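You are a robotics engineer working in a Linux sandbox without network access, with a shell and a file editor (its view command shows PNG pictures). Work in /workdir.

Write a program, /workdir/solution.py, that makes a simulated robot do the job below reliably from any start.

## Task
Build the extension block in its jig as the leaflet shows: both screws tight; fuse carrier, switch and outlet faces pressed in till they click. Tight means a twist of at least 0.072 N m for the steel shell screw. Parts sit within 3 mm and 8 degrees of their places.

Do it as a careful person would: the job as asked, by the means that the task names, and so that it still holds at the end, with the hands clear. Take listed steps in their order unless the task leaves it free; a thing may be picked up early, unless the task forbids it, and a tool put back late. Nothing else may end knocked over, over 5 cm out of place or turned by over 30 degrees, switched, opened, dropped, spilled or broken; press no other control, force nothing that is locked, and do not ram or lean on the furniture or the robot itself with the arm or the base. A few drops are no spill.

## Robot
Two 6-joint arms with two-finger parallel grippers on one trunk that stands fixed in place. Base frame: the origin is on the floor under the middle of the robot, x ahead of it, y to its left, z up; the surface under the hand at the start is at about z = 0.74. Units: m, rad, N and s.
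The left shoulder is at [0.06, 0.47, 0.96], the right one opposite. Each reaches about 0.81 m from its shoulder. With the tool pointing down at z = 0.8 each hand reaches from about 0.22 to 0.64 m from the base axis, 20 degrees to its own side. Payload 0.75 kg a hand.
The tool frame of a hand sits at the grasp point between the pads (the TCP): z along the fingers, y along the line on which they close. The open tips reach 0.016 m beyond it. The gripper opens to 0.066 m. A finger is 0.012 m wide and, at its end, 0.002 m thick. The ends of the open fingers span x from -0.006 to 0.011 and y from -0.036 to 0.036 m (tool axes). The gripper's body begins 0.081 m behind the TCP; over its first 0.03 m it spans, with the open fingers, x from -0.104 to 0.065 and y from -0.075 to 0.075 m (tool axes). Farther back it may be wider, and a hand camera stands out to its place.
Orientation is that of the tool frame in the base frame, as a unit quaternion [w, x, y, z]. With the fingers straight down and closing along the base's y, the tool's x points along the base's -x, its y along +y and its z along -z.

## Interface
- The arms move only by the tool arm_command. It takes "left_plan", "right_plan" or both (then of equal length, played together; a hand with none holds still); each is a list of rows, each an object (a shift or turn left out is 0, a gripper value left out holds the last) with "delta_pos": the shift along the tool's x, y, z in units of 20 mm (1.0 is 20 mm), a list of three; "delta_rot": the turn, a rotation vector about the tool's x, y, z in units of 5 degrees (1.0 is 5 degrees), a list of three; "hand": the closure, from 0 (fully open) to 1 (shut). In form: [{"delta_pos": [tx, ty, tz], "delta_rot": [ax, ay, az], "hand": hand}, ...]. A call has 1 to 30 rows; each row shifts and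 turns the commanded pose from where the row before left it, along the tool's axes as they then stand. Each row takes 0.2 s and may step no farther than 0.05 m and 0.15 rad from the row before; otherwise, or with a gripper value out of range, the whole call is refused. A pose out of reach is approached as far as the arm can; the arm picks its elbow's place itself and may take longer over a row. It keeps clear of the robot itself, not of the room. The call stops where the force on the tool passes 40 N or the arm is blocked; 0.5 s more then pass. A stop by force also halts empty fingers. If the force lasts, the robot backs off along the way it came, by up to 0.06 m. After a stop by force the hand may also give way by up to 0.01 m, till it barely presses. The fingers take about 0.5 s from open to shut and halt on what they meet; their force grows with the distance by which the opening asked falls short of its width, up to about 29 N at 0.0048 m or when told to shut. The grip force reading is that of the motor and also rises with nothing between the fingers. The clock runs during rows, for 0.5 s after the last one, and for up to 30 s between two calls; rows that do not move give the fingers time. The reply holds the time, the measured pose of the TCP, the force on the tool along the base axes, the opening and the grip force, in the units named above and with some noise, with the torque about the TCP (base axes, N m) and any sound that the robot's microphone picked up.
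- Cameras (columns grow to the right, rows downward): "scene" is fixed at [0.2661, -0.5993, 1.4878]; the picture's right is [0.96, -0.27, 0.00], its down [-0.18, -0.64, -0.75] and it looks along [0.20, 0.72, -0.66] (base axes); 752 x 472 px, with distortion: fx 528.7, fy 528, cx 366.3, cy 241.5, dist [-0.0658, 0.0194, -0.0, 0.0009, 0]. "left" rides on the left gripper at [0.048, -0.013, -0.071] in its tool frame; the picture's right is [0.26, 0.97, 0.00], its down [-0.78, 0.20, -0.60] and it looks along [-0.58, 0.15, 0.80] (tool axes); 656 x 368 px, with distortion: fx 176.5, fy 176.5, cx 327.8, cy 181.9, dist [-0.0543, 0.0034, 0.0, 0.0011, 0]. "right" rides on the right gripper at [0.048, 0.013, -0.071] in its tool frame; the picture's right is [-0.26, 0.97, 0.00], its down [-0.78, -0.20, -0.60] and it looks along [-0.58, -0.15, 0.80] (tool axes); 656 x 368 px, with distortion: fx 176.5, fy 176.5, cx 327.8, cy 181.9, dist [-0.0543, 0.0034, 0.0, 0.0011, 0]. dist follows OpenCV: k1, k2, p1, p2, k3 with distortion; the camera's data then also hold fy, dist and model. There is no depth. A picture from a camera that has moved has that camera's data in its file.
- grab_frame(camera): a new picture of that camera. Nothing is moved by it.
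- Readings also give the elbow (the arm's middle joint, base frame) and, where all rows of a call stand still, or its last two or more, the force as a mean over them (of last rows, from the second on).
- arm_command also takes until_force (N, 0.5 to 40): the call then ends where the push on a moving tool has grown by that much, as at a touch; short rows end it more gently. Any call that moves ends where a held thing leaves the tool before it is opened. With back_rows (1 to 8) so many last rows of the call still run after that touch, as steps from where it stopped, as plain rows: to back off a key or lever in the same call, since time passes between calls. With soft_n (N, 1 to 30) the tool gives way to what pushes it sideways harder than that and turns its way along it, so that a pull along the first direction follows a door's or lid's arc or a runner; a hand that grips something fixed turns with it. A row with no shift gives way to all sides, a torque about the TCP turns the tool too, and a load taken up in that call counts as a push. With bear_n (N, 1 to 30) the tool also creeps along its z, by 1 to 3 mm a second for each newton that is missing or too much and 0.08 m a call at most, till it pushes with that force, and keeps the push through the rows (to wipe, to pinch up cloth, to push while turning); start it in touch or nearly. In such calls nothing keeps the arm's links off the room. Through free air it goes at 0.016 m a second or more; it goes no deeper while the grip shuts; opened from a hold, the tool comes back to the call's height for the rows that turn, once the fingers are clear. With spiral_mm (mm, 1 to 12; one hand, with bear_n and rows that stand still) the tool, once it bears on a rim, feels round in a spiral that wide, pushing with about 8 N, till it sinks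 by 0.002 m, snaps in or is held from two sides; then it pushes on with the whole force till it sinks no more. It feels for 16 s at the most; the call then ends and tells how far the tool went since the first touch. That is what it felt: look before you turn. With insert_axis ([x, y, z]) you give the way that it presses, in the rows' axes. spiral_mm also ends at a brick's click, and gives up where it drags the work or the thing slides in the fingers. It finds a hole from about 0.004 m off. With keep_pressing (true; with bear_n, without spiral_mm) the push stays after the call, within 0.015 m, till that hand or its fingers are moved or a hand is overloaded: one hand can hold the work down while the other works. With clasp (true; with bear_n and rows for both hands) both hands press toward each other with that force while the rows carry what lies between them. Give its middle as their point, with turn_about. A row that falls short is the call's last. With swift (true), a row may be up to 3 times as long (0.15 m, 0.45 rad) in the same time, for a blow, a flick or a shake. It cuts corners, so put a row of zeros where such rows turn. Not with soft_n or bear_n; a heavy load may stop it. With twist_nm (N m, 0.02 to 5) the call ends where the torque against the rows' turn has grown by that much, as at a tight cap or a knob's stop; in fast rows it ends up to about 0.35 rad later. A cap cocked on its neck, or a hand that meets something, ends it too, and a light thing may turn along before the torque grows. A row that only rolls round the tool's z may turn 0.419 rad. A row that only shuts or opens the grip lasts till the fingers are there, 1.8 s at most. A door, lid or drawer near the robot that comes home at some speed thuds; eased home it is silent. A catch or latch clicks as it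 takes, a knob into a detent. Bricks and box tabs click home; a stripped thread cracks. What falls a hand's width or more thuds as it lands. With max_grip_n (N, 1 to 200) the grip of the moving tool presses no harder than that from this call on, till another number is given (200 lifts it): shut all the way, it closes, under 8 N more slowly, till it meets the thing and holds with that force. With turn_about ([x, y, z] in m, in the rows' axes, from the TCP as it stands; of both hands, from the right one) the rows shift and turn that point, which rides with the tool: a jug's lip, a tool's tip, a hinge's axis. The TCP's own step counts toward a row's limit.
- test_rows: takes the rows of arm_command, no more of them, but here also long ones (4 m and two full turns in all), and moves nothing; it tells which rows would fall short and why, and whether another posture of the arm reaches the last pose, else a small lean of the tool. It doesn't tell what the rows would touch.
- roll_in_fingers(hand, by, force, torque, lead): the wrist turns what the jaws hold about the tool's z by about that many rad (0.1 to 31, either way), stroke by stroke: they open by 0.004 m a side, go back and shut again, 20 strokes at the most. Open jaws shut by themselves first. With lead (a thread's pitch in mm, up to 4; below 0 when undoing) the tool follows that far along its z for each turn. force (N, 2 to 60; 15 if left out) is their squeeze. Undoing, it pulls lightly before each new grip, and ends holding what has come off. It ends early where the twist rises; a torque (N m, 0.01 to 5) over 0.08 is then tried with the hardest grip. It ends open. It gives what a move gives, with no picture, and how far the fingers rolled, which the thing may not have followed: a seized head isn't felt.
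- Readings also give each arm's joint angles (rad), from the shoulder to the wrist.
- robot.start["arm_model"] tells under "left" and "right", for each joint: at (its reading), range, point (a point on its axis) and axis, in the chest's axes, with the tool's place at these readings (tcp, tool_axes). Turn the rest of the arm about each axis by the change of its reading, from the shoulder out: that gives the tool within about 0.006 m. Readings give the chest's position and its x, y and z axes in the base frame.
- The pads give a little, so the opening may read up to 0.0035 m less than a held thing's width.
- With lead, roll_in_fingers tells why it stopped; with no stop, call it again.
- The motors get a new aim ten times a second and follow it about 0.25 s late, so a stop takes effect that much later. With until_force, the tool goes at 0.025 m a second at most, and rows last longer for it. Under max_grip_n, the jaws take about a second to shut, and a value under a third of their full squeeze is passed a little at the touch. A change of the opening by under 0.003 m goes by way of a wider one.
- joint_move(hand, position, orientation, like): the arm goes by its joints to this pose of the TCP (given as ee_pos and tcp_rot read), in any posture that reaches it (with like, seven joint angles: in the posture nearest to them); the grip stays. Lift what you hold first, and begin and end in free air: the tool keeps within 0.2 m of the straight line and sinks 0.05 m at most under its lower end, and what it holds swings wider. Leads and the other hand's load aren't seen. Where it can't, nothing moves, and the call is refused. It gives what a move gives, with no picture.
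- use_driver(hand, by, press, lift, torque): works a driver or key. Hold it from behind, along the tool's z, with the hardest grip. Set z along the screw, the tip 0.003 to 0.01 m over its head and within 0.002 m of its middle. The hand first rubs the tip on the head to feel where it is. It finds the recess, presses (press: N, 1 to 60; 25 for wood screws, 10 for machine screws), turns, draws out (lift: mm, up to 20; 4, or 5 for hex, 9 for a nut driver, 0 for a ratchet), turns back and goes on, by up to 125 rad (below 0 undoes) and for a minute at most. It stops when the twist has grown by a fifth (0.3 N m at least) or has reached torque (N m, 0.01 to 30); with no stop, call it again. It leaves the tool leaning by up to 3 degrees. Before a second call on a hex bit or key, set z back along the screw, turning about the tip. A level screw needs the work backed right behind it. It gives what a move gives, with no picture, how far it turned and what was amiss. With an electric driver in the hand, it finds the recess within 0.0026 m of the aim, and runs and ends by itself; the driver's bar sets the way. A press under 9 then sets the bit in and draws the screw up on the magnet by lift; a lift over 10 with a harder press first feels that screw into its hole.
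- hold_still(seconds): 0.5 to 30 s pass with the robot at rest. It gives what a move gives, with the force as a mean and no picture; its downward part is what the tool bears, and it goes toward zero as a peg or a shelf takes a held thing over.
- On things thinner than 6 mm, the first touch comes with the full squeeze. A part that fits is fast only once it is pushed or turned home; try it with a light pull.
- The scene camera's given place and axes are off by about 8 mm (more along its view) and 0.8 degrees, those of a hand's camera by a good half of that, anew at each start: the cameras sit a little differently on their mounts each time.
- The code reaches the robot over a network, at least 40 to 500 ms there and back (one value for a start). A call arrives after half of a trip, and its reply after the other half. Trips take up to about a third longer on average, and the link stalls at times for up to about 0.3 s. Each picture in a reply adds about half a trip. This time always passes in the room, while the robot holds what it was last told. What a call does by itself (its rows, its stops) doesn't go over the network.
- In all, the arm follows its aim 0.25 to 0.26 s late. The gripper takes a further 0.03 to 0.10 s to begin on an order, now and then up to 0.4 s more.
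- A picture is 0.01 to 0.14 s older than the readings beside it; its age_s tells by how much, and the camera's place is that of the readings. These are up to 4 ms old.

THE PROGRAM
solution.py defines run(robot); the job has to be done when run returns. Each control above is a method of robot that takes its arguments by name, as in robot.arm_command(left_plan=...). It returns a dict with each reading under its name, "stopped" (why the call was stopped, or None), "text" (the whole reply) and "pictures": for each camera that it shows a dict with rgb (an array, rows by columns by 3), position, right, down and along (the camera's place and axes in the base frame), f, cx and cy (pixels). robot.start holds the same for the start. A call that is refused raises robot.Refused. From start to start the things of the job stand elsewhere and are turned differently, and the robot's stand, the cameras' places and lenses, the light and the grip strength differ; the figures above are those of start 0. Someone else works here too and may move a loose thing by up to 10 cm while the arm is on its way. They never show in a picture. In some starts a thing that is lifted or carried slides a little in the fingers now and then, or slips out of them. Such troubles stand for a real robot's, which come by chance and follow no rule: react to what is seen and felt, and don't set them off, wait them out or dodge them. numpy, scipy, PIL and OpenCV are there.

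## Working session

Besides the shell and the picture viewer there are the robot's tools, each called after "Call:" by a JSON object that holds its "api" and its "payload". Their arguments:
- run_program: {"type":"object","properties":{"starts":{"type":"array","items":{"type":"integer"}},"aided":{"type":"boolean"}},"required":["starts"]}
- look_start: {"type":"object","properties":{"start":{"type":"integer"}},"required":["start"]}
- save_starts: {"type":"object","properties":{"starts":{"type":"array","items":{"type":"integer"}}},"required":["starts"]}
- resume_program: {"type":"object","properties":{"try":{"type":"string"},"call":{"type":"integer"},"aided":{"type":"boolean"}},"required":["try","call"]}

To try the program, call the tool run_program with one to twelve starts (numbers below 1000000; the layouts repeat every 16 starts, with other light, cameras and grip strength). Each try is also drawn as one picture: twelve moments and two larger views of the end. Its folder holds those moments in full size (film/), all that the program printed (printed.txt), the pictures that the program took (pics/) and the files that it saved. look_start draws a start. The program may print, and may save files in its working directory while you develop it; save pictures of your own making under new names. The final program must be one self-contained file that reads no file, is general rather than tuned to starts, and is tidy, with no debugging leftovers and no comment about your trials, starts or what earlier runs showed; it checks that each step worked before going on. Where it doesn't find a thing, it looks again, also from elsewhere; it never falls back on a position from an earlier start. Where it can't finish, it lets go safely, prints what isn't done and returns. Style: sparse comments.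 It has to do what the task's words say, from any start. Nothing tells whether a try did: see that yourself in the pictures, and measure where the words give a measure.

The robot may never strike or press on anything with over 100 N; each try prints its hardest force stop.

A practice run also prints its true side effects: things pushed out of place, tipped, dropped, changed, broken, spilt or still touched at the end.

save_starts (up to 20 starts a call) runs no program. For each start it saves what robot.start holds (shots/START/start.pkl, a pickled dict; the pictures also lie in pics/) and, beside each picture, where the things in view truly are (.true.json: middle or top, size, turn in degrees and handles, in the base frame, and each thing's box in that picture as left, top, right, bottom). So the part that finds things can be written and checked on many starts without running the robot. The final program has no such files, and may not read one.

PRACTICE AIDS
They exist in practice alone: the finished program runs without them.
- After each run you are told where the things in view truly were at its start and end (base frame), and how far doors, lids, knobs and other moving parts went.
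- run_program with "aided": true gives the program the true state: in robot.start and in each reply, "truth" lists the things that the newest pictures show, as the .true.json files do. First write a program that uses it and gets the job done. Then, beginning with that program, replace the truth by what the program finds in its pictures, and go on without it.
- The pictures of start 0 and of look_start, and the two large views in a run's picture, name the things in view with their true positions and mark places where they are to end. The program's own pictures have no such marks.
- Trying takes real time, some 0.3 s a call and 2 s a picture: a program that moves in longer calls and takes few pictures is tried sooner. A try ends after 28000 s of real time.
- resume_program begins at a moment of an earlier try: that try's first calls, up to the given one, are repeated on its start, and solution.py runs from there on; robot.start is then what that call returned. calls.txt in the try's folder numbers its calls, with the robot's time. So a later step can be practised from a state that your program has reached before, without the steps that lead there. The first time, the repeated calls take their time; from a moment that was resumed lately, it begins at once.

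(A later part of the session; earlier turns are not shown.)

```bash
cd /workdir; cat src/10_shapes.py src/15_parts.py src/30_room.py
```

```text
# ---------------------------------------------------------------- shapes (mm)

def box(x, y, width, depth, bottom, top):
    return np.array(list(itertools.product((x - width / 2, x + width / 2), (y - depth / 2, y + depth / 2),
                                           (bottom, top))), float)


def slab(width, depth, radius, bottom, top):
    arc = np.linspace(0, np.pi / 2, 4)
    return np.array([[i * (width / 2 - radius + radius * np.cos(a)), j * (depth / 2 - radius + radius * np.sin(a)), z]
                     for i in (-1, 1) for j in (-1, 1) for a in arc for z in (bottom, top)])


def lathe(*profile, x=0, sides=12):
    angles = np.arange(sides) * 2 * np.pi / sides
    return np.array([[x + r * np.cos(a), r * np.sin(a), z] for a in angles for r, z in profile])


def walls(x, width, depth, thick, bottom, top):
    return ([box(x + s * (width + thick) / 2, 0, thick, depth + 2 * thick, bottom, top) for s in (-1, 1)]
            + [box(x, s * (depth + thick) / 2, width, thick, bottom, top) for s in (-1, 1)])


def outline(x, y, width, depth, z):
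    corners = box(x, y, width, depth, z, z)[[0, 2, 6, 4]]
    return [(corners[k - 1], corners[k]) for k in range(4)]


def fill(x, y, z, step):
    """Points over the surface of a box given by its three ranges."""
    axes = [np.linspace(a, b, 1 + int(np.ceil((b - a) / step))) for a, b in (x, y, z)]
    points = np.array(list(itertools.product(*axes)))
    return points[((points == points.min(0)) | (points == points.max(0))).any(1)]


class Shape:
    """The first convex solid less the cuts, plus the other solids; marks are lines drawn on it."""

    def __init__(self, solids, cuts=(), marks=(), step=1.5, channel='colour', polar=False):
        self.solids, self.cuts, self.channel, self.polar = solids, len(cuts), channel, polar
        self.corners = np.vstack(solids) * MM
        planes, self.first, lines = [], [], []
        for k, points in enumerate([solids[0], *cuts, *solids[1:]]):
            hull = ConvexHull(points * MM)
            eq = hull.equations
            self.first.append(len(planes))
            planes += list(eq[np.unique(np.round(eq, 6) + 0., axis=0, return_index=True)[1]])
            for i, neighbours in enumerate(hull.neighbors):
                for corner, j in enumerate(neighbours):
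                    if j > i and eq[i, :3] @ eq[j, :3] < .9999:
                        lines.append((*hull.points[np.delete(hull.simplices[i], corner)], k))
        lines += [(a * MM, b * MM, -1) for a, b in marks]
        self.planes = np.array(planes)
        self.owner = np.repeat(np.arange(len(self.first)), np.diff(self.first + [len(planes)]))
        samples = []
        for a, b, k in lines:
            n = int(np.clip(norm(b - a) / (step * MM), 1, 100))
            samples += [np.r_[a + (b - a) * (i + .5) / n, (b - a) / n, k] for i in range(n)]
        samples = np.array(samples)
        self.points, self.spans, self.is_mark = samples[:, :3], samples[:, 3:6], samples[:, 6] < 0

    def holds(self, points):
        within = np.maximum.reduceat(points @ self.planes[:, :3].T + self.planes[:, 3], self.first, axis=1) < 0
        return within[:, 0] & ~within[:, 1:self.cuts + 1].any(1) | within[:, self.cuts + 1:].any(1)

    def cast(self, origin, rays):
        """Distance (9 where nothing is hit), surface normal and solid along each ray."""
        slope = (rays @ self.planes[:, :3].T).astype(np.float32)
        slope[slope == 0] = 1e-12
        t = -(self.planes[:, :3] @ origin + self.planes[:, 3]).astype(np.float32) / slope
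        enter = np.maximum.reduceat(np.where(slope < 0, t, -9), self.first, axis=1)
        leave = np.minimum.reduceat(np.where(slope > 0, t, 9), self.first, axis=1)
        n, row = self.cuts + 1, np.arange(len(rays))
        through = np.zeros(len(rays), int)
        for _ in range(min(self.cuts, 3)):
            exits = np.where((enter[:, 1:n] < enter[:, :1] + 2e-6) & (leave[:, 1:n] > enter[:, :1]), leave[:, 1:n], -9)
            cut = exits.argmax(1)
            inside = exits[row, cut] > 0
            enter[inside, 0], through[inside] = exits[row, cut][inside], cut[inside] + 1
        enter[(enter > leave - 2e-6) | (enter < 0)] = 9
        enter[:, 1:n] = 9
        solid = enter.argmin(1)
        depth = enter[row, solid]
        solid = np.where(solid == 0, through, solid)
        face = np.where(self.owner == solid[:, None], np.abs(t - depth[:, None]), 99).argmin(1)
        normal = self.planes[face, :3] * np.where((solid > 0) & (solid < n), -1, 1)[:, None]
        return depth, normal, np.where(depth < 9, solid, -1)

    def edges(self, T, view):
        """The edge samples that the view shows; each one's side vector points to the farther surface."""
        i = np.flatnonzero(view.sees(apply(T, self.points)))
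        origin = apply(inv(T), view.T[:3, 3])
        distance = norm(self.points[i] - origin)
        ray = unit(self.points[i] - origin)
        side = np.cross(ray, unit(self.spans[i]))
        across, side = norm(side), unit(side)
        a, b = (self.cast(origin, ray + s * side * 4e-5 / distance[:, None]) for s in (1, -1))
        swap = a[0] < b[0]
        jump = np.abs(a[0] - b[0]) > 8e-4
        keep = ((np.abs(np.minimum(a[0], b[0]) - distance) < 6e-4) & (across > .15)
                & (jump | ((a[1] * b[1]).sum(1) < .8) | self.is_mark[i]))
        outer = np.maximum(a[0], b[0]) > 8
        far_up = (np.where(swap, b[1][:, 2], a[1][:, 2]) > .9) & ~outer
        near_up = np.where(swap, a[1][:, 2], b[1][:, 2]) > .9
        shade = np.where(near_up & (~far_up | jump), -1, np.where(far_up & ~near_up & ~jump, 1, 0))
        return Record(points=self.points[i][keep], spans=self.spans[i][keep], outer=outer[keep], shade=shade[keep],
                      side=(side * np.where(swap, -1, 1)[:, None])[keep], mark=self.is_mark[i][keep])


# The jig's frame: origin under the middle of the lower shell, x toward the cord, y away from the robot.
FLOOR, RIM, LID = 2.6, 16, 30
SCREW_X, FACE_X, FUSE_X, SWITCH_X, SLEEVE_X, STRIP_X, STRIP_Y = (-100, 79), (-71, -37, -3), 28, 56, 97, -37, 9.5
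MAT, BOARD = (0, -45, 526, 240), (0, -45, 536, 250)
FREE_MIDDLE = 0, -107
LABEL = box(-205.5, -155, 95, 14, 0, 0)
BOARD_THICKNESS = 12
BENCH_FRONT, BENCH_END = -280, -303
STOPS = [box(s * 115.5, 0, 10, 28, 0, 6) for s in (-1, 1)] + [box(0, s * 33.5, 100, 10, 0, 6) for s in (-1, 1)]
FIXTURES = ([box(187, -33, 30, 26, 0, 6), box(172, -100, 56, 22, 0, 12), box(237, -107, 30, 30, 0, 58)]
            + [box(-205 + x, y, 10, 16, 0, 6) for x in (-40, 40) for y in (0, 40)])
LOWER_SOLIDS = ([slab(220, 56, 6, 0, RIM)]
                + [wall for x in SCREW_X for wall in walls(x, 4.8, 4.8, 2.6, FLOOR, 26.6)]
                + walls(FUSE_X, 12.5, 28.5, 2.7, FLOOR, 9.7) + walls(SWITCH_X, 20.5, 26.5, 2.7, FLOOR, 9.7)
                + walls(SLEEVE_X, 14.5, 18.6, 2.6, FLOOR, 7.1)
                + [box(STRIP_X + x, a * STRIP_Y + b * 2.5, 4.7, 2.4, FLOOR, 9.2) for x in (-44, -16, 16, 44)
                   for a in (-1, 1) for b in (-1, 1)]
                + [box(STRIP_X + b * 49.7, a * STRIP_Y, 2.4, 6, FLOOR, 9.2) for a in (-1, 1) for b in (-1, 1)]
                + [box(a * 94, b * 23.3, 8, 2.4, FLOOR, 20) for a in (-1, 1) for b in (-1, 1)])
LOWER_CUTS = [slab(214, 50, 3, FLOOR, RIM), box(108.5, 0, 3, 13, 12, RIM)]
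UPPER_CUTS = ([slab(214, 50, 3, 0, 11.4), box(FUSE_X, 0, 13.4, 29.4, 11, 14), box(SWITCH_X, 0, 21.4, 27.6, 11, 14)]
              + [box(x, 0, 26, 34, 11, 14) for x in FACE_X] + [lathe((2.5, 11), (2.5, 14), x=x) for x in SCREW_X])
LOWER = Shape(LOWER_SOLIDS, LOWER_CUTS, step=2.5, polar=True)
CLOSED = Shape([slab(220, 56, 6, 0, RIM + 13.8)], [cut + RIM * Z for cut in UPPER_CUTS], step=2)
LEAN = rot(-X * 30 * DEG)
LEAFLET = Shape([box(0, 1.5, 420, 3, 0, 297) @ LEAN.T], step=8)
MAT_SHAPE = Shape([box(*MAT, -.01, 0)], step=5, channel='green', polar=True)

# A finger in the tool's axes, from its pad's plane outward; the lines are its outline as the hand's camera sees it.
FINGER = [np.array([[-1.3, 0, 16], [8, 0, 16], [8.3, 2.4, 16], [-1.3, 2.4, 16], [-29, 7.7, -60], [24, 7.7, -60],
                    [19, 25, -35], [-19, 25, -35], [24, 26, -60], [-29, 26, -60]]),
          np.array([[x, y, z] for y in (7, 26) for x, z in ((18, -38), (27, -46), (28, -56), (22, -85),
                                                            (-24, -85), (-24, -45))])]
PAD_X = 3.4
FINGER_LINES = [((-3.7, .7, 9.4), (-24, 6.4, -46.7), 14, 1), ((1.5, 0, 16), (5.2, 0, 16), 3, -1),
                ((9.4, 4.9, 10.5), (17, 21.7, -27.7), 12, -1)]


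def inside_board(points):
    """How far each point (jig frame) lies within the board's outline."""
    return (np.array(BOARD[2:]) / 2 * MM - np.abs(points[..., :2] - np.array(BOARD[:2]) * MM)).min(-1)


def on_finger(points, sign, width):
    return np.asarray(points, float) * [1, sign, 1] + [0, sign * width / MM / 2, 0]


def along_x(points, z):
    return points[:, [2, 1, 0]] + [0, 0, z]


def ring(y, radius, z):
    points = lathe((radius, z), sides=10) + [0, y, 0]
    return list(zip(points, np.roll(points, 1, 0)))


class Kind:
    """A sort of part. Its frame has the origin under its middle and the jig's axes when it is in place.

    holds: (point, closing axis, width); the first is the one to assemble with.
    bites: how far the fingertips may reach past that point.
    depth: how far the part sinks into its seat; catch: how much of that is left when it meets its snap or thread.
    aside: a place next to its seat where it stands on the rim.
    sure: the worth of a fit to the pictures that leaves no doubt.
    patches: boxes on the part that are redder than the rest by contrast; they tell its top from its bottom.
    """

    def __init__(self, name, colours, shape, seats, holds, bites, depth, sure, aside, catch=0, twins=2, holes=(),
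                 patches=(), contrast=1):
        self.name, self.colours, self.shape, self.seats = name, colours, shape, seats
        self.sure, self.patches, self.contrast = sure, patches, contrast
        self.depth, self.catch, self.aside = depth * MM, catch * MM, np.r_[aside, 0, 0] * MM
        self.low, self.high = shape.corners.min(0), shape.corners.max(0)
        self.middle, self.size = (self.low + self.high) / 2, norm(self.high - self.low)
        self.long = self.size > .09
        self.skin = fill(*zip(self.low, self.high), .012)
        inner = RANDOM.uniform(self.low, self.high, (600, 3))
        self.inner = inner[shape.holds(inner)][:70] - self.middle
        margin = .003 + .02 * self.size
        self.outer = fill(*zip(self.low - margin, self.high + margin), margin + .1 * self.size) - self.middle
        self.outer = np.vstack([self.outer] + [np.array(hole) * MM - self.middle for hole in holes])
        self.twins = [at(yaw=2 * np.pi * k / twins) for k in range(twins)]
        self.grips = []
        for (point, axis, width), angle, flip, bite, twin in itertools.product(
                holds, np.arange(-180, 180, 7.5) * DEG, (0, np.pi), bites, self.twins[:max(1, twins // 2)]):
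            R = rot(axis * angle) @ rot(np.cross(Y, axis) * np.pi / 2) @ downward(flip)
            self.grips.append(Record(T=twin @ pose(R, (point + R @ [-PAD_X, 0, bite - 16]) * MM),
                                     width=width * MM, span=width * MM, cost=.12 * (bites[0] - bite),
                                     seating=axis is holds[0][1] and R[2, 2] < -.6))


STRIP = Kind('contact strip', ['brass'],
             Shape([box(0, 0, 96, 2.1, 0, 12.6)] + [box(x, 0, 8, 4, 11.6, 18.6) for x in (-34, 0, 34)]),
             [at(STRIP_X, y, FLOOR) for y in (STRIP_Y, -STRIP_Y)], [((0, 0, 14), Y, 4)], (6, 3, 0),
             depth=6.6, sure=1, aside=(2.5, 0))
SWITCH = Kind('switch', ['black', 'slate', 'red'],
              Shape([box(0, 0, 19.6, 25.6, .2, 27.6), box(0, 0, 14.8, 20.3, 27.6, 31.5)]),
              [at(SWITCH_X, 0, FLOOR)], [((0, 0, 19), Y, 26), ((0, 0, 19), X, 20), ((0, 0, 16), Z, 31)], (8, 5, 2, -1),
              depth=7, sure=1.18, aside=(2.6, 3), catch=4.4, patches=[box(0, 0, 16, 22, 28, 33)], contrast=.35)
FUSE = Kind('fuse carrier', ['blue'], Shape([box(0, 0, 11.7, 27.6, .2, 29.8)], marks=outline(0, 0, 2.4, 16.5, 29.8)),
            [at(FUSE_X, 0, FLOOR)], [((0, 0, 20), Y, 28), ((0, 0, 20), X, 12), ((0, 0, 15), Z, 30)], (9, 5, 2, -1),
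            depth=7, sure=1.15, aside=(2.6, 3), catch=4.4,
            patches=[box(0, 0, 14, 19, 12, 14.4), box(0, 0, 3, 17, 29, 31)], contrast=.25)
SLEEVE = Kind('cord sleeve', ['grey', 'slate'],
              Shape([box(0, 0, 13.8, 17.5, .2, 19.6), along_x(lathe((6.7, 7), (4.1, 24.1)), 11.7)]),
              [at(SLEEVE_X, 0, FLOOR)], [((0, 0, 13), Y, 18), ((8.5, 0, 11.7), X, 31)], (6, 3, 0, -2),
              depth=4.4, sure=.97, aside=(-3, 0), twins=1)
UPPER = Kind('upper shell', ['white'], Shape([slab(220, 56, 6, 0, 13.8)], UPPER_CUTS, step=2),
             [at(0, 0, RIM)], [((x, 0, 8), Y, 56) for x in (3, -22, 28)], (5, 2, 0),
             depth=5, sure=1.02, aside=(2.2, 2.4), twins=1,
             holes=[(x + a, b, 12) for x in FACE_X + (SWITCH_X,) for a in (-5, 0, 5) for b in (-8, -3, 3, 8)])
SCREW = Kind('screw', ['steel'], Shape([lathe((4.5, 16.2), (4.5, 19.4)), lathe((2.1, 0), (2.1, 16.2))], step=1),
             [at(x, 0, LID - 16) for x in SCREW_X], [((0, 0, 18), Y, 9)], (4, 2),
             depth=16, sure=.9, aside=(5, 0), catch=5, twins=12)
FACE = Kind('outlet face', ['pink'], Shape([slab(31, 38.8, 3, 6.8, 11.8), box(0, 0, 25, 33, 0, 6.8)],
                                           marks=ring(9.5, 2.4, 11.8) + ring(-9.5, 2.4, 11.8)),
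            [at(x, 0, LID - 7) for x in FACE_X], [((0, 0, 9.5), Y, 39), ((0, 0, 9.5), X, 31)], (3, 1),
            depth=7, sure=1.1, aside=(2, 3), catch=4)
KINDS = STRIP, SWITCH, FUSE, SLEEVE, UPPER, SCREW, FACE


class Part:
    """T is its pose; grip is the pose of the tool that holds it, in the part's frame; misses are where grips failed."""

    def __init__(self, kind, T):
        self.kind, self.seat, self.grip, self.misses = kind, None, None, []
        self.detours = self.replans = 0
        self.place(T)

    def place(self, T):
        self.T = T
        if self.kind is SCREW and abs(T[2, 2]) < .9:
            self.T = T @ at(yaw=np.arctan2(T[2, 1], T[2, 0]))

    @property
    def centre(self):
        return apply(self.T, self.kind.middle)

    def block(self):
        return around(self.T, self.kind.shape.corners / MM, 'part')

    def solids(self):
        return [apply(self.T, solid * MM) for solid in self.kind.shape.solids]


# ---------------------------------------------------------------- what the arms must keep clear of

def finger_points():
    points = []
    for back in (0, 3, 7, 12, 18, 26, 36, 48, 62, 78):
        slope = min(back, 72)
        points += list(fill((-1.3 - .36 * slope, 8.3 + .26 * slope), (.1 * slope, min(2.4 + .44 * slope, 26)),
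                            (16 - back, 16 - back), 5 + back / 4))
    return np.array(points)


FINGER_POINTS = finger_points()
HAND_POINTS = np.vstack([fill((-26, 26), (-62, 62), (-100, -84), 18), fill((30, 60), (-22, 22), (-100, -76), 16),
                         fill((-104, -62), (-19, 19), (-125, -96), 14), fill((-60, 28), (-26, 26), (-150, -105), 24)])


@functools.lru_cache(200)
def hand_points(width):
    return np.vstack([on_finger(FINGER_POINTS, sign, width) for sign in (-1, 1)] + [HAND_POINTS]) * MM


def block(frame, x, y, z, radius=0, name=''):
    """A box given by its ranges in the frame (mm), grown by the radius."""
    low, high = np.array([x, y, z], float).T
    return Record(T=frame @ pose(p=(low + high) / 2 * MM), half=(high - low) / 2 * MM, radius=radius * MM, name=name)


def around(frame, points, name=''):
    return block(frame, *zip(points.min(0), points.max(0)), name=name)


def driver(frame, x, y):
    return [block(frame, (x, x), (y, y), (122, 196), 17, 'driver'), block(frame, (x, x), (y, y), (58, 120), 4, 'driver'),
            around(frame, box(x, y, 30, 30, 0, 58), 'driver')]


STAND = block(np.eye(4), (-300, 175), (-700, 700), (0, 860), name='stand')
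TALL = ('bench', 'leaflet', 'driver', 'stand')


class Obstacles:
    def __init__(self, blocks):
        self.blocks, self.nearby = blocks, {}
        self.R = np.hstack([b.T[:3, :3] for b in blocks]).astype(np.float32)
        self.origin = np.hstack([b.T[:3, 3] @ b.T[:3, :3] for b in blocks]).astype(np.float32)
        self.half = np.hstack([b.half for b in blocks]).astype(np.float32)
        self.radius = np.array([b.radius for b in blocks], np.float32)

    def near(self, point, reach):
        key = tuple((point / .04).round())
        if key not in self.nearby:
            close = self.distances(np.array([key]) * .04)[0] < reach
            self.nearby[key] = Obstacles([b for b, keep in zip(self.blocks, close) if keep or b.name in TALL])
        return self.nearby[key]

    def distances(self, points):
        """From each point to each block; below zero inside."""
        d = (np.abs(points.astype(np.float32) @ self.R - self.origin) - self.half).reshape(len(points), -1, 3)
        outside = np.maximum(d, 0)
        inside = np.minimum(np.maximum(np.maximum(d[..., 0], d[..., 1]), d[..., 2]), 0)
        return np.sqrt(np.einsum('nbk,nbk->nb', outside, outside)) + inside - self.radius

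    def arm_clearance(self, side, q, points):
        T, elbow, wrist, _ = chain(side, q)
        links = np.vstack([np.linspace(elbow, wrist, 13), np.linspace(wrist, wrist + .06 * T[:3, 2], 4)])
        return min(self.distances(apply(T, points)).min(), self.distances(links).min() - .033)

    def hide(self, eye, points):
        """Whether a block stands between the eye and each point."""
        steps = np.linspace(.12, .9, 14)[:, None, None]
        between = (points + (eye - points) * steps).reshape(-1, 3)
        return (self.distances(between).min(1) < 0).reshape(len(steps), -1).any(0)
```

```bash
cd /workdir; cat src/20_vision.py src/50_survey.py
```

```text
# ---------------------------------------------------------------- pictures

class View:
    board = None  #D
    """One picture with the camera's pose T; range is how far (level, mm) each pixel sees, 0 on the fingers."""

    def __init__(self, picture, T):
        self.rgb, self.T = picture['rgb'], T
        self.K = np.array([[picture['f'], 0, picture['cx']], [0, picture['fy'], picture['cy']], [0, 0, 1]])
        self.dist = np.array(picture['dist'], float)
        self.range = np.full(self.rgb.shape[:2], 9999, np.int16)
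        self.cache, self.board = {}, None

    def project(self, points):
        c = (np.asarray(points) - self.T[:3, 3]) @ self.T[:3, :3]
        depth = np.maximum(c[..., 2], .3 * norm(c))
        x, y = c[..., 0] / depth, c[..., 1] / depth
        r = x * x + y * y
        k1, k2, p1, p2, k3 = self.dist
        g = 1 + r * (k1 + r * (k2 + r * k3))
        return np.stack([self.K[0, 0] * (x * g + 2 * p1 * x * y + p2 * (r + 2 * x * x)) + self.K[0, 2],
                         self.K[1, 1] * (y * g + p1 * (r + 2 * y * y) + 2 * p2 * x * y) + self.K[1, 2]], -1)

    def rays(self, pixels):
        flat = cv2.undistortPointsIter(np.array(pixels, float).reshape(-1, 1, 2), self.K, self.dist, None, None,
                                       (3, 20, 1e-7)).reshape(-1, 2)
        return unit(np.c_[flat, np.ones(len(flat))] @ self.T[:3, :3].T)

    def sees(self, points, uv=None):
        offset = np.asarray(points) - self.T[:3, 3]
        uv = self.project(points) if uv is None else uv
        (u, v), (rows, columns) = np.moveaxis(uv, -1, 0), self.range.shape
        inside = (u > 3) & (u < columns - 4) & (v > 3) & (v < rows - 4) & (offset @ self.T[:3, 2] > .33 * norm(offset))
        reach = self.range[((v + .5) * inside).astype(int), ((u + .5) * inside).astype(int)]
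        if self.board is not None:
            local, eye = apply(self.board, points), apply(self.board, self.T[:3, 3])
            inside &= (local[..., 2] > -.002) | (inside_board(local + (eye - local) * -local[..., 2:] / eye[2]) < 0)
        return inside & (np.hypot(offset[..., 0], offset[..., 1]) < reach * MM)

    def channel(self, name):
        if name not in self.cache:
            self.cache[name] = CHANNELS[name](self).astype(np.float32)
        return self.cache[name]

    def gradient(self, name, blur):
        if (name, blur) not in self.cache:
            image = cv2.GaussianBlur(self.channel(name), (0, 0), blur)
            self.cache[name, blur] = [np.atleast_3d(g) * blur for g in np.gradient(image, axis=(1, 0))]
        return self.cache[name, blur]


def greenness(view):
    rgb = cv2.GaussianBlur(view.rgb.astype(np.float32), (0, 0), .8)
    return np.clip((rgb[..., 1] - rgb[..., 0]) / (rgb[..., 1] + rgb[..., 0] + 20), -.1, .12) * 2


CHANNELS = {
    'colour': lambda view: np.sqrt(view.rgb / np.float32(255) + .02),
    'log': lambda view: np.log(view.rgb.mean(2) + 60),
    'green': greenness,
}


def sample(image, uv, how=cv2.INTER_CUBIC):
    uv = uv.astype(np.float32)
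    return cv2.remap(image, uv[..., 0], uv[..., 1], how, borderMode=cv2.BORDER_REPLICATE)


def edge_peaks(image, uv, normal, span, polarity):
    """Offsets and strengths of the edges met along each normal; a known polarity damps the others."""
    steps = np.arange(-span - 1, span + 1.01, .5)
    line = uv[:, None] + steps[None, :, None] * normal[:, None]
    along = normal[:, None, ::-1] * [1, -1]
    profile = np.atleast_3d(sum(sample(image, line + k * along) for k in (-1, 0, 1)) / 3)
    change = profile[:, 2:] - profile[:, :-2]
    g = np.sqrt((change ** 2).mean(2)) * np.where(change.mean(2) * polarity[:, None] < 0, .15, 1)
    before, middle, after = g[:, :-2], g[:, 1:-1], g[:, 2:]
    peak = (middle >= before) & (middle > after)
    return steps[2:-2] + peak * .25 * (after - before) / np.maximum(2 * middle - after - before, 1e-6), middle * peak


def edge_terms(view, shape, T, edges, span, pivot):
    """For each edge sample: how the pose moves it in the picture, the peaks near it, and its weight."""
    points = apply(T, edges.points)
    uv = view.project(points)
    slope = np.stack([view.project(points + 1e-5 * axis) - uv for axis in (X, Y, Z)], 1) * 1e5
    along = np.einsum('nk,nkj->nj', edges.spans @ T[:3, :3].T, slope)
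    normal = unit(along[:, ::-1] * [1, -1])
    push = np.einsum('nkj,nj->nk', slope, normal)
    sign = np.where((push * (edges.side @ T[:3, :3].T)).sum(1) < 0, -1, 1)[:, None]
    offsets, strengths = edge_peaks(view.channel(shape.channel), uv, normal * sign, span, edges.shade * shape.polar)
    return np.c_[push, np.cross(points - pivot, push)] * sign, offsets, strengths, np.minimum(norm(along) / 3, 1)


def pull_to_edges(terms, span, prior, moved):
    """The step that best takes the samples to their peaks, its certainty, and each sample's support."""
    J, offsets, strengths, length = (np.concatenate(part) for part in zip(*terms))
    appeal = strengths ** 2.5 / (strengths ** 2 + .03 ** 2)
    step = np.zeros(len(prior))
    for scale in np.geomspace(span * .7, max(.4, span * .25), 6):
        pull = appeal * np.exp(-.5 * ((offsets - (J @ step)[:, None]) / scale) ** 2)
        total = pull.sum(1)
        support = length * total / (total + .08)
        weighted = J * (support / (3 * scale ** 2))[:, None]
        info = weighted.T @ J
        step = np.linalg.solve(info + prior, weighted.T @ ((pull * offsets).sum(1) / (total + 1e-9)) - prior @ moved)
    return step, Record(info=info, score=support.sum() / length.sum(), count=length.sum())


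def certainty(spread, axes=np.eye(3)):
    """spread: a pose's doubt in mm and degrees along the axes."""
    frame = np.kron(np.eye(2), axes)
    return frame @ np.diag(1 / (np.array(spread) * np.repeat([MM, DEG], 3)) ** 2) @ frame.T


def fit(shapes, T, views, spread, spans=(5, 3, 2, 1.5), axes=np.eye(3), pivot=(0, 0, 0)):
    """Moves shapes that share a pose onto the pictures' edges; they turn about the pivot, a point of theirs."""
    start, result = T @ pose(p=pivot), Record(T=T, score=0, info=np.zeros((6, 6)), count=0)
    for k, span in enumerate(spans):
        if k % 3 == 0:
            seen = [(view, shape, edges) for view in views for shape in shapes for edges in [shape.edges(T, view)]
                    if len(edges.points) > 5]
        if seen:
            centre = T @ pose(p=pivot)
            terms = [edge_terms(view, shape, T, edges, span, centre[:3, 3]) for view, shape, edges in seen]
            step, result = pull_to_edges(terms, span, certainty(spread, axes), gap(start, centre))
            result.T = T = nudged(T, step, centre[:3, 3])
    return result


def lattice(reach, step):
    return np.array(list(itertools.product(*[np.arange(-(r // step), r // step + 1) * step for r in reach]))) * MM


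def edge_match(shape, T, views, shifts, blur=1., most=120):
    """How well the shape's edges lie on the pictures' edges, for each of the shifts."""
    total, weight = np.zeros(len(shifts)), 1e-9
    for view in views:
        edges = shape.edges(T, view)
        if len(edges.points) < 6:
            continue
        few = slice(None, None, 1 + len(edges.points) // most)
        points = apply(T, edges.points[few])
        uv = view.project(points)
        along = view.project(points + edges.spans[few] @ T[:3, :3].T) - uv
        length = norm(along) * few.step
        normal = unit(along[:, ::-1] * [1, -1])
        aside = view.project(points + .1 * MM * unit(edges.side[few]) @ T[:3, :3].T) - uv
        nx, ny = (normal * np.sign((aside * normal).sum(1))[:, None]).T[..., None].astype(np.float32)
        moved = view.project((points + shifts[:, None]).astype(np.float32))
        gx, gy = (np.atleast_3d(sample(g, moved, cv2.INTER_LINEAR)) for g in view.gradient(shape.channel, blur))
        across, aslant = gx * nx + gy * ny, gx * ny - gy * nx
        strength = np.maximum(np.sqrt((across ** 2).mean(2)) - np.sqrt((aslant ** 2).mean(2)), 0)
        if shape.polar:
            strength *= across.mean(2) * edges.shade[few] >= 0
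        total += strength / (strength + .015) @ length
        weight += length.sum()
    return total / weight


class Hidden:
    """A shape without the edges that lie behind the screens, each a shape and its pose."""

    def __init__(self, shape, screens):
        self.shape, self.screens, self.channel, self.polar = shape, screens, shape.channel, shape.polar

    def edges(self, T, view):
        edges = self.shape.edges(T, view)
        for screen, U in self.screens:
            origin = apply(inv(U), view.T[:3, 3])
            rays = apply(inv(U) @ T, edges.points) - origin
            if len(rays):
                keep = screen.cast(origin, unit(rays))[0] > norm(rays) - .0015
                edges = Record(**{name: values[keep] for name, values in vars(edges).items()})
        return edges


class FingerOutline:
    channel, polar = 'log', True

    def __init__(self, width):
        rows = [np.c_[np.linspace(a, b, n), np.tile(np.r_[unit(b - a) * 4, np.cross(Y, unit(b - a)) * turn], (n, 1))]
                for sign in (-1, 1) for *ends, n, turn in FINGER_LINES for a, b in [on_finger(ends, sign, width)]]
        self.rows = np.vstack(rows) * MM

    def edges(self, T, view):
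        rows = self.rows[view.sees(apply(T, self.rows[:, :3]))]
        return Record(points=rows[:, :3], spans=rows[:, 3:6], side=rows[:, 6:], shade=np.ones(len(rows)))


def find_mount(views, width):
    """Where the camera truly sits on the hand, from the fingers' outline; the views hold its given place."""
    fingers, shifts = FingerOutline(width), lattice((13, 13, 13), 1.5)
    match = edge_match(fingers, np.eye(4), views, shifts, 2.) - (norm(shifts) / .08) ** 2
    found = fit([fingers], pose(p=shifts[match.argmax()]), views, (3, 3, 3, .3, .3, .3), (6, 4, 3, 2, 2))
    return inv(found.T) @ views[0].T, found.score


def hand_mask(view, mount, width):
    fingers = Shape([on_finger(solid, sign, width) for sign in (-1, 1) for solid in FINGER], step=100)
    rows, columns = view.range.shape
    pixels = np.mgrid[1.5:rows:4, 1.5:columns:4][::-1].reshape(2, -1).T
    hit = fingers.cast(mount[:3, 3], view.rays(pixels) @ view.T[:3, :3] @ mount[:3, :3].T)[0] < 9
    soft = cv2.resize(hit.reshape(rows // 4, columns // 4).astype(np.float32), (columns, rows))
    return (cv2.GaussianBlur(soft, (0, 0), 2.5) < .1) * np.int16(9999)


# ---------------------------------------------------------------- finding the board, calibrating, looking around

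USUAL_JIG = at(550, 20, 752, -90 * DEG)
AREA = ((-320, 320), (-285, 190))
DOUBT = np.r_[np.tile([.025] * 3 + [.06] * 3 + [.0006] * 3 + [.004] * 3, 2), .1, .1, .002, .1]


def find_mat(view):
    """The jig's pose from one picture, without more than a rough idea of where it stands."""
    cell = 8
    xs, ys = np.arange(-520, 521, cell), np.arange(-380, 301, cell)
    ground = np.stack([*np.meshgrid(xs, ys), np.zeros((len(ys), len(xs)))], -1) * MM
    fits = []
    for yaw in np.arange(-12, 13, 4) * DEG:
        frame = USUAL_JIG @ at(yaw=yaw)
        points = apply(frame, ground)
        green = np.where(sample(view.channel('green'), view.project(points)) > .06, 1., -1.) * view.sees(points)
        inner, outer = (cv2.boxFilter(green, -1, ((MAT[2] + rim) // cell | 1, (MAT[3] + rim) // cell | 1), normalize=False)
                        for rim in (0, 80))
        score = (3 * inner - 2 * outer) - 1e3 * (norm(ground - [0, MAT[1] * MM, 0]) > .2)
        row, column = np.unravel_index(score.argmax(), score.shape)
        fits.append((score.max(), frame @ at(xs[column], ys[row] - MAT[1])))
    results = []
    for _, T in sorted(fits, key=lambda f: -f[0])[:3]:
        results.append(fit([MAT_SHAPE], T, [view], (25, 25, 15, 4, 4, 4), (24, 18, 12, 8, 5, 3)))
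    return max(results, key=lambda r: r.score)


class Survey:
    """Keeps the arms calibrated against the board and plans where to look from."""

    def __init__(self, robot):
        self.arms = {side: Arm(robot, side) for side in SHOULDER}
        self.jig = self.home = USUAL_JIG
        self.views, self.solution = [], np.zeros(len(DOUBT))
        self.leaflet, self.leaflet_doubt = at(20, 110, -6), 110

    def furniture(self, sunk=0):
        home, jig, half = self.home, self.jig, 212 + self.leaflet_doubt
        return ([STAND, block(home, (-900, 900), (-600, 500), (-100, -BOARD_THICKNESS - sunk), name='bench'),
                 block(home @ self.leaflet, (-half, half), (0, 195), (-6, 0), name='leaflet'),
                 block(home @ self.leaflet @ pose(LEAN), (-half, half), (0, 30), (0, 300), name='leaflet'),
                 block(home @ pose(LEAN, (0, .105, -.006)), (360, 800), (0, 30), (0, 300), name='leaflet'),
                 block(home @ pose(LEAN, (0, .1, -.006)), (-770, -330), (0, 30), (0, 300), name='leaflet'),
                 block(home, (312, 850), (-170, 80), (-12, 0), name='neighbour'),
                 block(home, (350, 850), (-170, 80), (0, 40), name='neighbour'),
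                 block(home, (-770, -330), (-150, 50), (-12, 0), name='neighbour'),
                 block(home, (-770, -348), (-150, 50), (0, 42), name='neighbour'),
                 around(jig, box(*BOARD, -20, -sunk), 'board')]
                + driver(home, 334, 24) + driver(jig, 237, -107)
                + [around(jig, solid, 'fixture') for solid in STOPS + FIXTURES[:2]])

    def obstacles(self):
        return Obstacles(self.furniture() + [block(self.jig, (-300, 330), (-280, 130), (0, 35))])

    def nearest_arm(self, point):
        return min(self.arms.values(), key=lambda arm: norm(point - SHOULDER[arm.side]))

    def park(self, but=None, margin=.02):
        for arm in self.arms.values():
            if arm is not but and norm(arm.T[:3, 3] - PARKED[arm.side][:3, 3]) > .05:
                self.travel(arm, inverse(arm.side, PARKED[arm.side]), None, margin)

    def go(self, arm, goal, opening=None, margin=.02):
        self.park(arm, margin)
        self.travel(arm, goal, opening, margin)

    def travel(self, arm, goal, opening, margin):
        arm.correct(arm.usual_offset)
        obstacles = self.obstacles()
        way = arm.route(goal, obstacles, margin)
        if way is None:
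            raise Trouble('no free way')
        arm.lag = np.zeros(6)
        if arm.play(arm.paced(way, obstacles), opening):
            raise Trouble('the arm was stopped on its way')

    def adopt(self, x):
        """x: joint offsets, camera mounts and the jig's pose, each in units of its doubt."""
        self.solution, x = x, x * DOUBT
        for arm, own in zip(self.arms.values(), x[:24].reshape(2, 12)):
            arm.usual_offset, arm.mount = own[:6], nudged(arm.seen_mount, own[6:], .016 * Z)
            arm.correct(arm.usual_offset)
        self.jig = self.home = nudged(USUAL_JIG, np.r_[x[24:27], 0, 0, x[27]])
        for view in self.views:
            view.arm.locate(view)

    def slopes(self):
        """How the jig moves, as each view has it, with the calibration's unknowns."""
        x, jig, cameras, columns = self.solution, self.jig, [view.T for view in self.views], []
        for change in np.eye(len(x)) * .01:
            self.adopt(x + change)
            columns.append([gap(jig, T @ inv(view.T) @ self.jig) * 100 for T, view in zip(cameras, self.views)])
        self.adopt(x)
        return np.transpose(columns, (1, 2, 0))

    def calibrate(self, spans):
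        """Brings the mat's and the lower shell's edges into place in all views at once."""
        slopes = self.slopes()
        for span in spans:
            terms = []
            for view, slope in zip(self.views, slopes):
                for shape in [MAT_SHAPE] + [LOWER] * (span < 7):
                    edges = shape.edges(self.jig, view)
                    if len(edges.points) > 5:
                        J, *rest = edge_terms(view, shape, self.jig, edges, span, self.jig[:3, 3])
                        terms.append((J @ slope, *rest))
            self.adopt(self.solution + pull_to_edges(terms, span, np.eye(len(DOUBT)) * 4, self.solution)[0])

    def start_from(self, view, jig):
        """Makes the calibration agree with the jig as the newest view shows it."""
        seen, weight = inv(view.T) @ jig, certainty((1, 1, 1, .5, .5, .5))
        for _ in range(3):
            slopes = self.slopes()
            info = np.eye(len(DOUBT)) + sum(slope.T @ weight @ slope for slope in slopes)
            pull = slopes[-1].T @ weight @ gap(self.jig, view.T @ seen)
            self.adopt(self.solution + np.linalg.solve(info, pull - self.solution))

    def first_look(self, arm):
        sign = np.sign(SHOULDER[arm.side][1])
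        for x, y, z, yaw, pitch in ((.44, .13, 1.05, 0, -25), (.4, .05, 1.08, 0, -35), (.36, .15, 1.08, 180, 0),
                                    (.45, .2, 1.08, -40, -30)):
            goal = inverse(arm.side, pose(downward(sign * yaw * DEG, pitch * DEG), [x, sign * y, z]))
            self.go(arm, goal, OPEN)
            pictures = [arm.picture]
            arm.look()
            arm.find_camera(pictures + [arm.picture])
            view = arm.view()
            found = find_mat(view)
            if found.score > .5:
                self.views.append(view)
                self.start_from(view, found.T)
                return self.calibrate((6, 4, 3))
        raise Trouble('the work board was not found')

    def sight(self, arm, q, points, obstacles):
        """Pixels per millimetre with which the camera would show each point."""
        view = View(arm.picture, forward(arm.side, q) @ arm.mount)
        view.range = arm.masks[min(arm.masks, key=lambda key: abs(key * MM - arm.opening))]
        offset = view.T[:3, 3] - points
        sharp = view.K[0, 0] * MM / norm(offset) * np.sqrt(np.maximum(unit(offset)[:, 2], 0)) * view.sees(points)
        good = sharp > 0
        if good.any():
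            sharp[good] *= ~obstacles.hide(view.T[:3, 3], points[good])
        return sharp

    def viewpoints(self, arm, targets, distances, count, margin):
        """Random free arm positions that have one of the targets in view."""
        obstacles, points, found = self.obstacles(), arm.points(), []
        for _ in range(40 * count):
            R = rot(level(RANDOM.uniform(0, 360) * DEG) * RANDOM.uniform(0, 38) * DEG)
            R = R @ downward(RANDOM.uniform(0, 360) * DEG)
            eye = arm.mount[:3, 3] + unit(Z + X * RANDOM.uniform(-.3, .1)) * RANDOM.uniform(*distances)
            q = inverse(arm.side, pose(R, targets[RANDOM.integers(len(targets))] - R @ eye))
            if allowed(q) and q[2] > .6 and q[4] > .5 and obstacles.arm_clearance(arm.side, q, points) > margin:
                found.append(q)
                if len(found) == count:
                    break
        return found

    def tour(self, arm, points, count, distances, margin):
        """Goes to the places that show the points best, each from more than one side; yields at each."""
        options = self.viewpoints(arm, points, distances, 20 + 18 * count, margin)
        if not options:
            return
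        screens = Obstacles([b for b in self.obstacles().blocks if b.name in ('driver', 'shell', 'neighbour')])
        sights = np.minimum([self.sight(arm, q, points, screens) for q in options], .136 / distances[0]) ** 2
        sides = unit(np.array([(forward(arm.side, q) @ arm.mount)[:3, 3] for q in options]) - points.mean(0))
        best, fresh, chosen = np.zeros((2, len(points))), np.ones(len(options)), []
        for _ in range(min(count, len(options))):
            gain = (np.maximum(sights - best[0], 0) + .6 * (np.clip(sights, best[1], best[0]) - best[1]) + .1 * sights)
            k = np.argmax((gain.sum(1) + 1e-6) * fresh)
            chosen.append(options[k])
            best = np.sort(np.vstack([best, sights[k]]), 0)[:0:-1]
            fresh *= np.minimum(norm(sides - sides[k]) / .6, 1)
        while chosen:
            q = chosen.pop(int(np.argmin([norm((q - arm.goal) * [3, 3, 2, 1, 1, 1]) for q in chosen])))
            try:
                self.go(arm, q, OPEN, .85 * margin)
            except Trouble:
                continue
            yield

    def tour_half(self, arm):
        xs, ys = (np.arange(low + 20, high, 40) for low, high in AREA)
        points = apply(self.home, np.array([[x, y, 0] for x in xs for y in ys]) * MM)
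        mine = norm(points - SHOULDER[arm.side]) < norm(points - SHOULDER[arm.side] * [1, -1, 1]) + .05
        return self.tour(arm, points[mine], 7, (.16, .32), .04)

    def find_leaflet(self):
        shifts, fits = lattice((180, 48, 0), 4) @ self.home[:3, :3].T, []
        for yaw in -4, 0, 4:
            T = self.home @ at(0, 140, -6, yaw * DEG)
            T = shifted(T, shifts[edge_match(LEAFLET, T, self.views, shifts, 2., 60).argmax()])
            fits.append(fit([LEAFLET], T, self.views, (4, 4, 1, .5, .3, 3), (6, 4, 3)))
        found = max(fits, key=lambda found: found.score)
        note('leaflet', found.score, ((inv(self.home) @ found.T)[:3, 3] * 1e3).round())  #D
        if found.score > .4:
            self.leaflet, self.leaflet_doubt = inv(self.home) @ found.T, 0

    def scan(self):
        """Looks at the whole work area from several sides with both hands, calibrating on the way."""
        for arm in self.arms.values():
            self.first_look(arm)
            for done, _ in enumerate(self.tour_half(arm)):
                self.views.append(arm.look())
                self.calibrate((16, 10, 6) if done < 3 else (8, 4))
        self.calibrate((4, 3, 2, 1.5))
        self.find_leaflet()
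```

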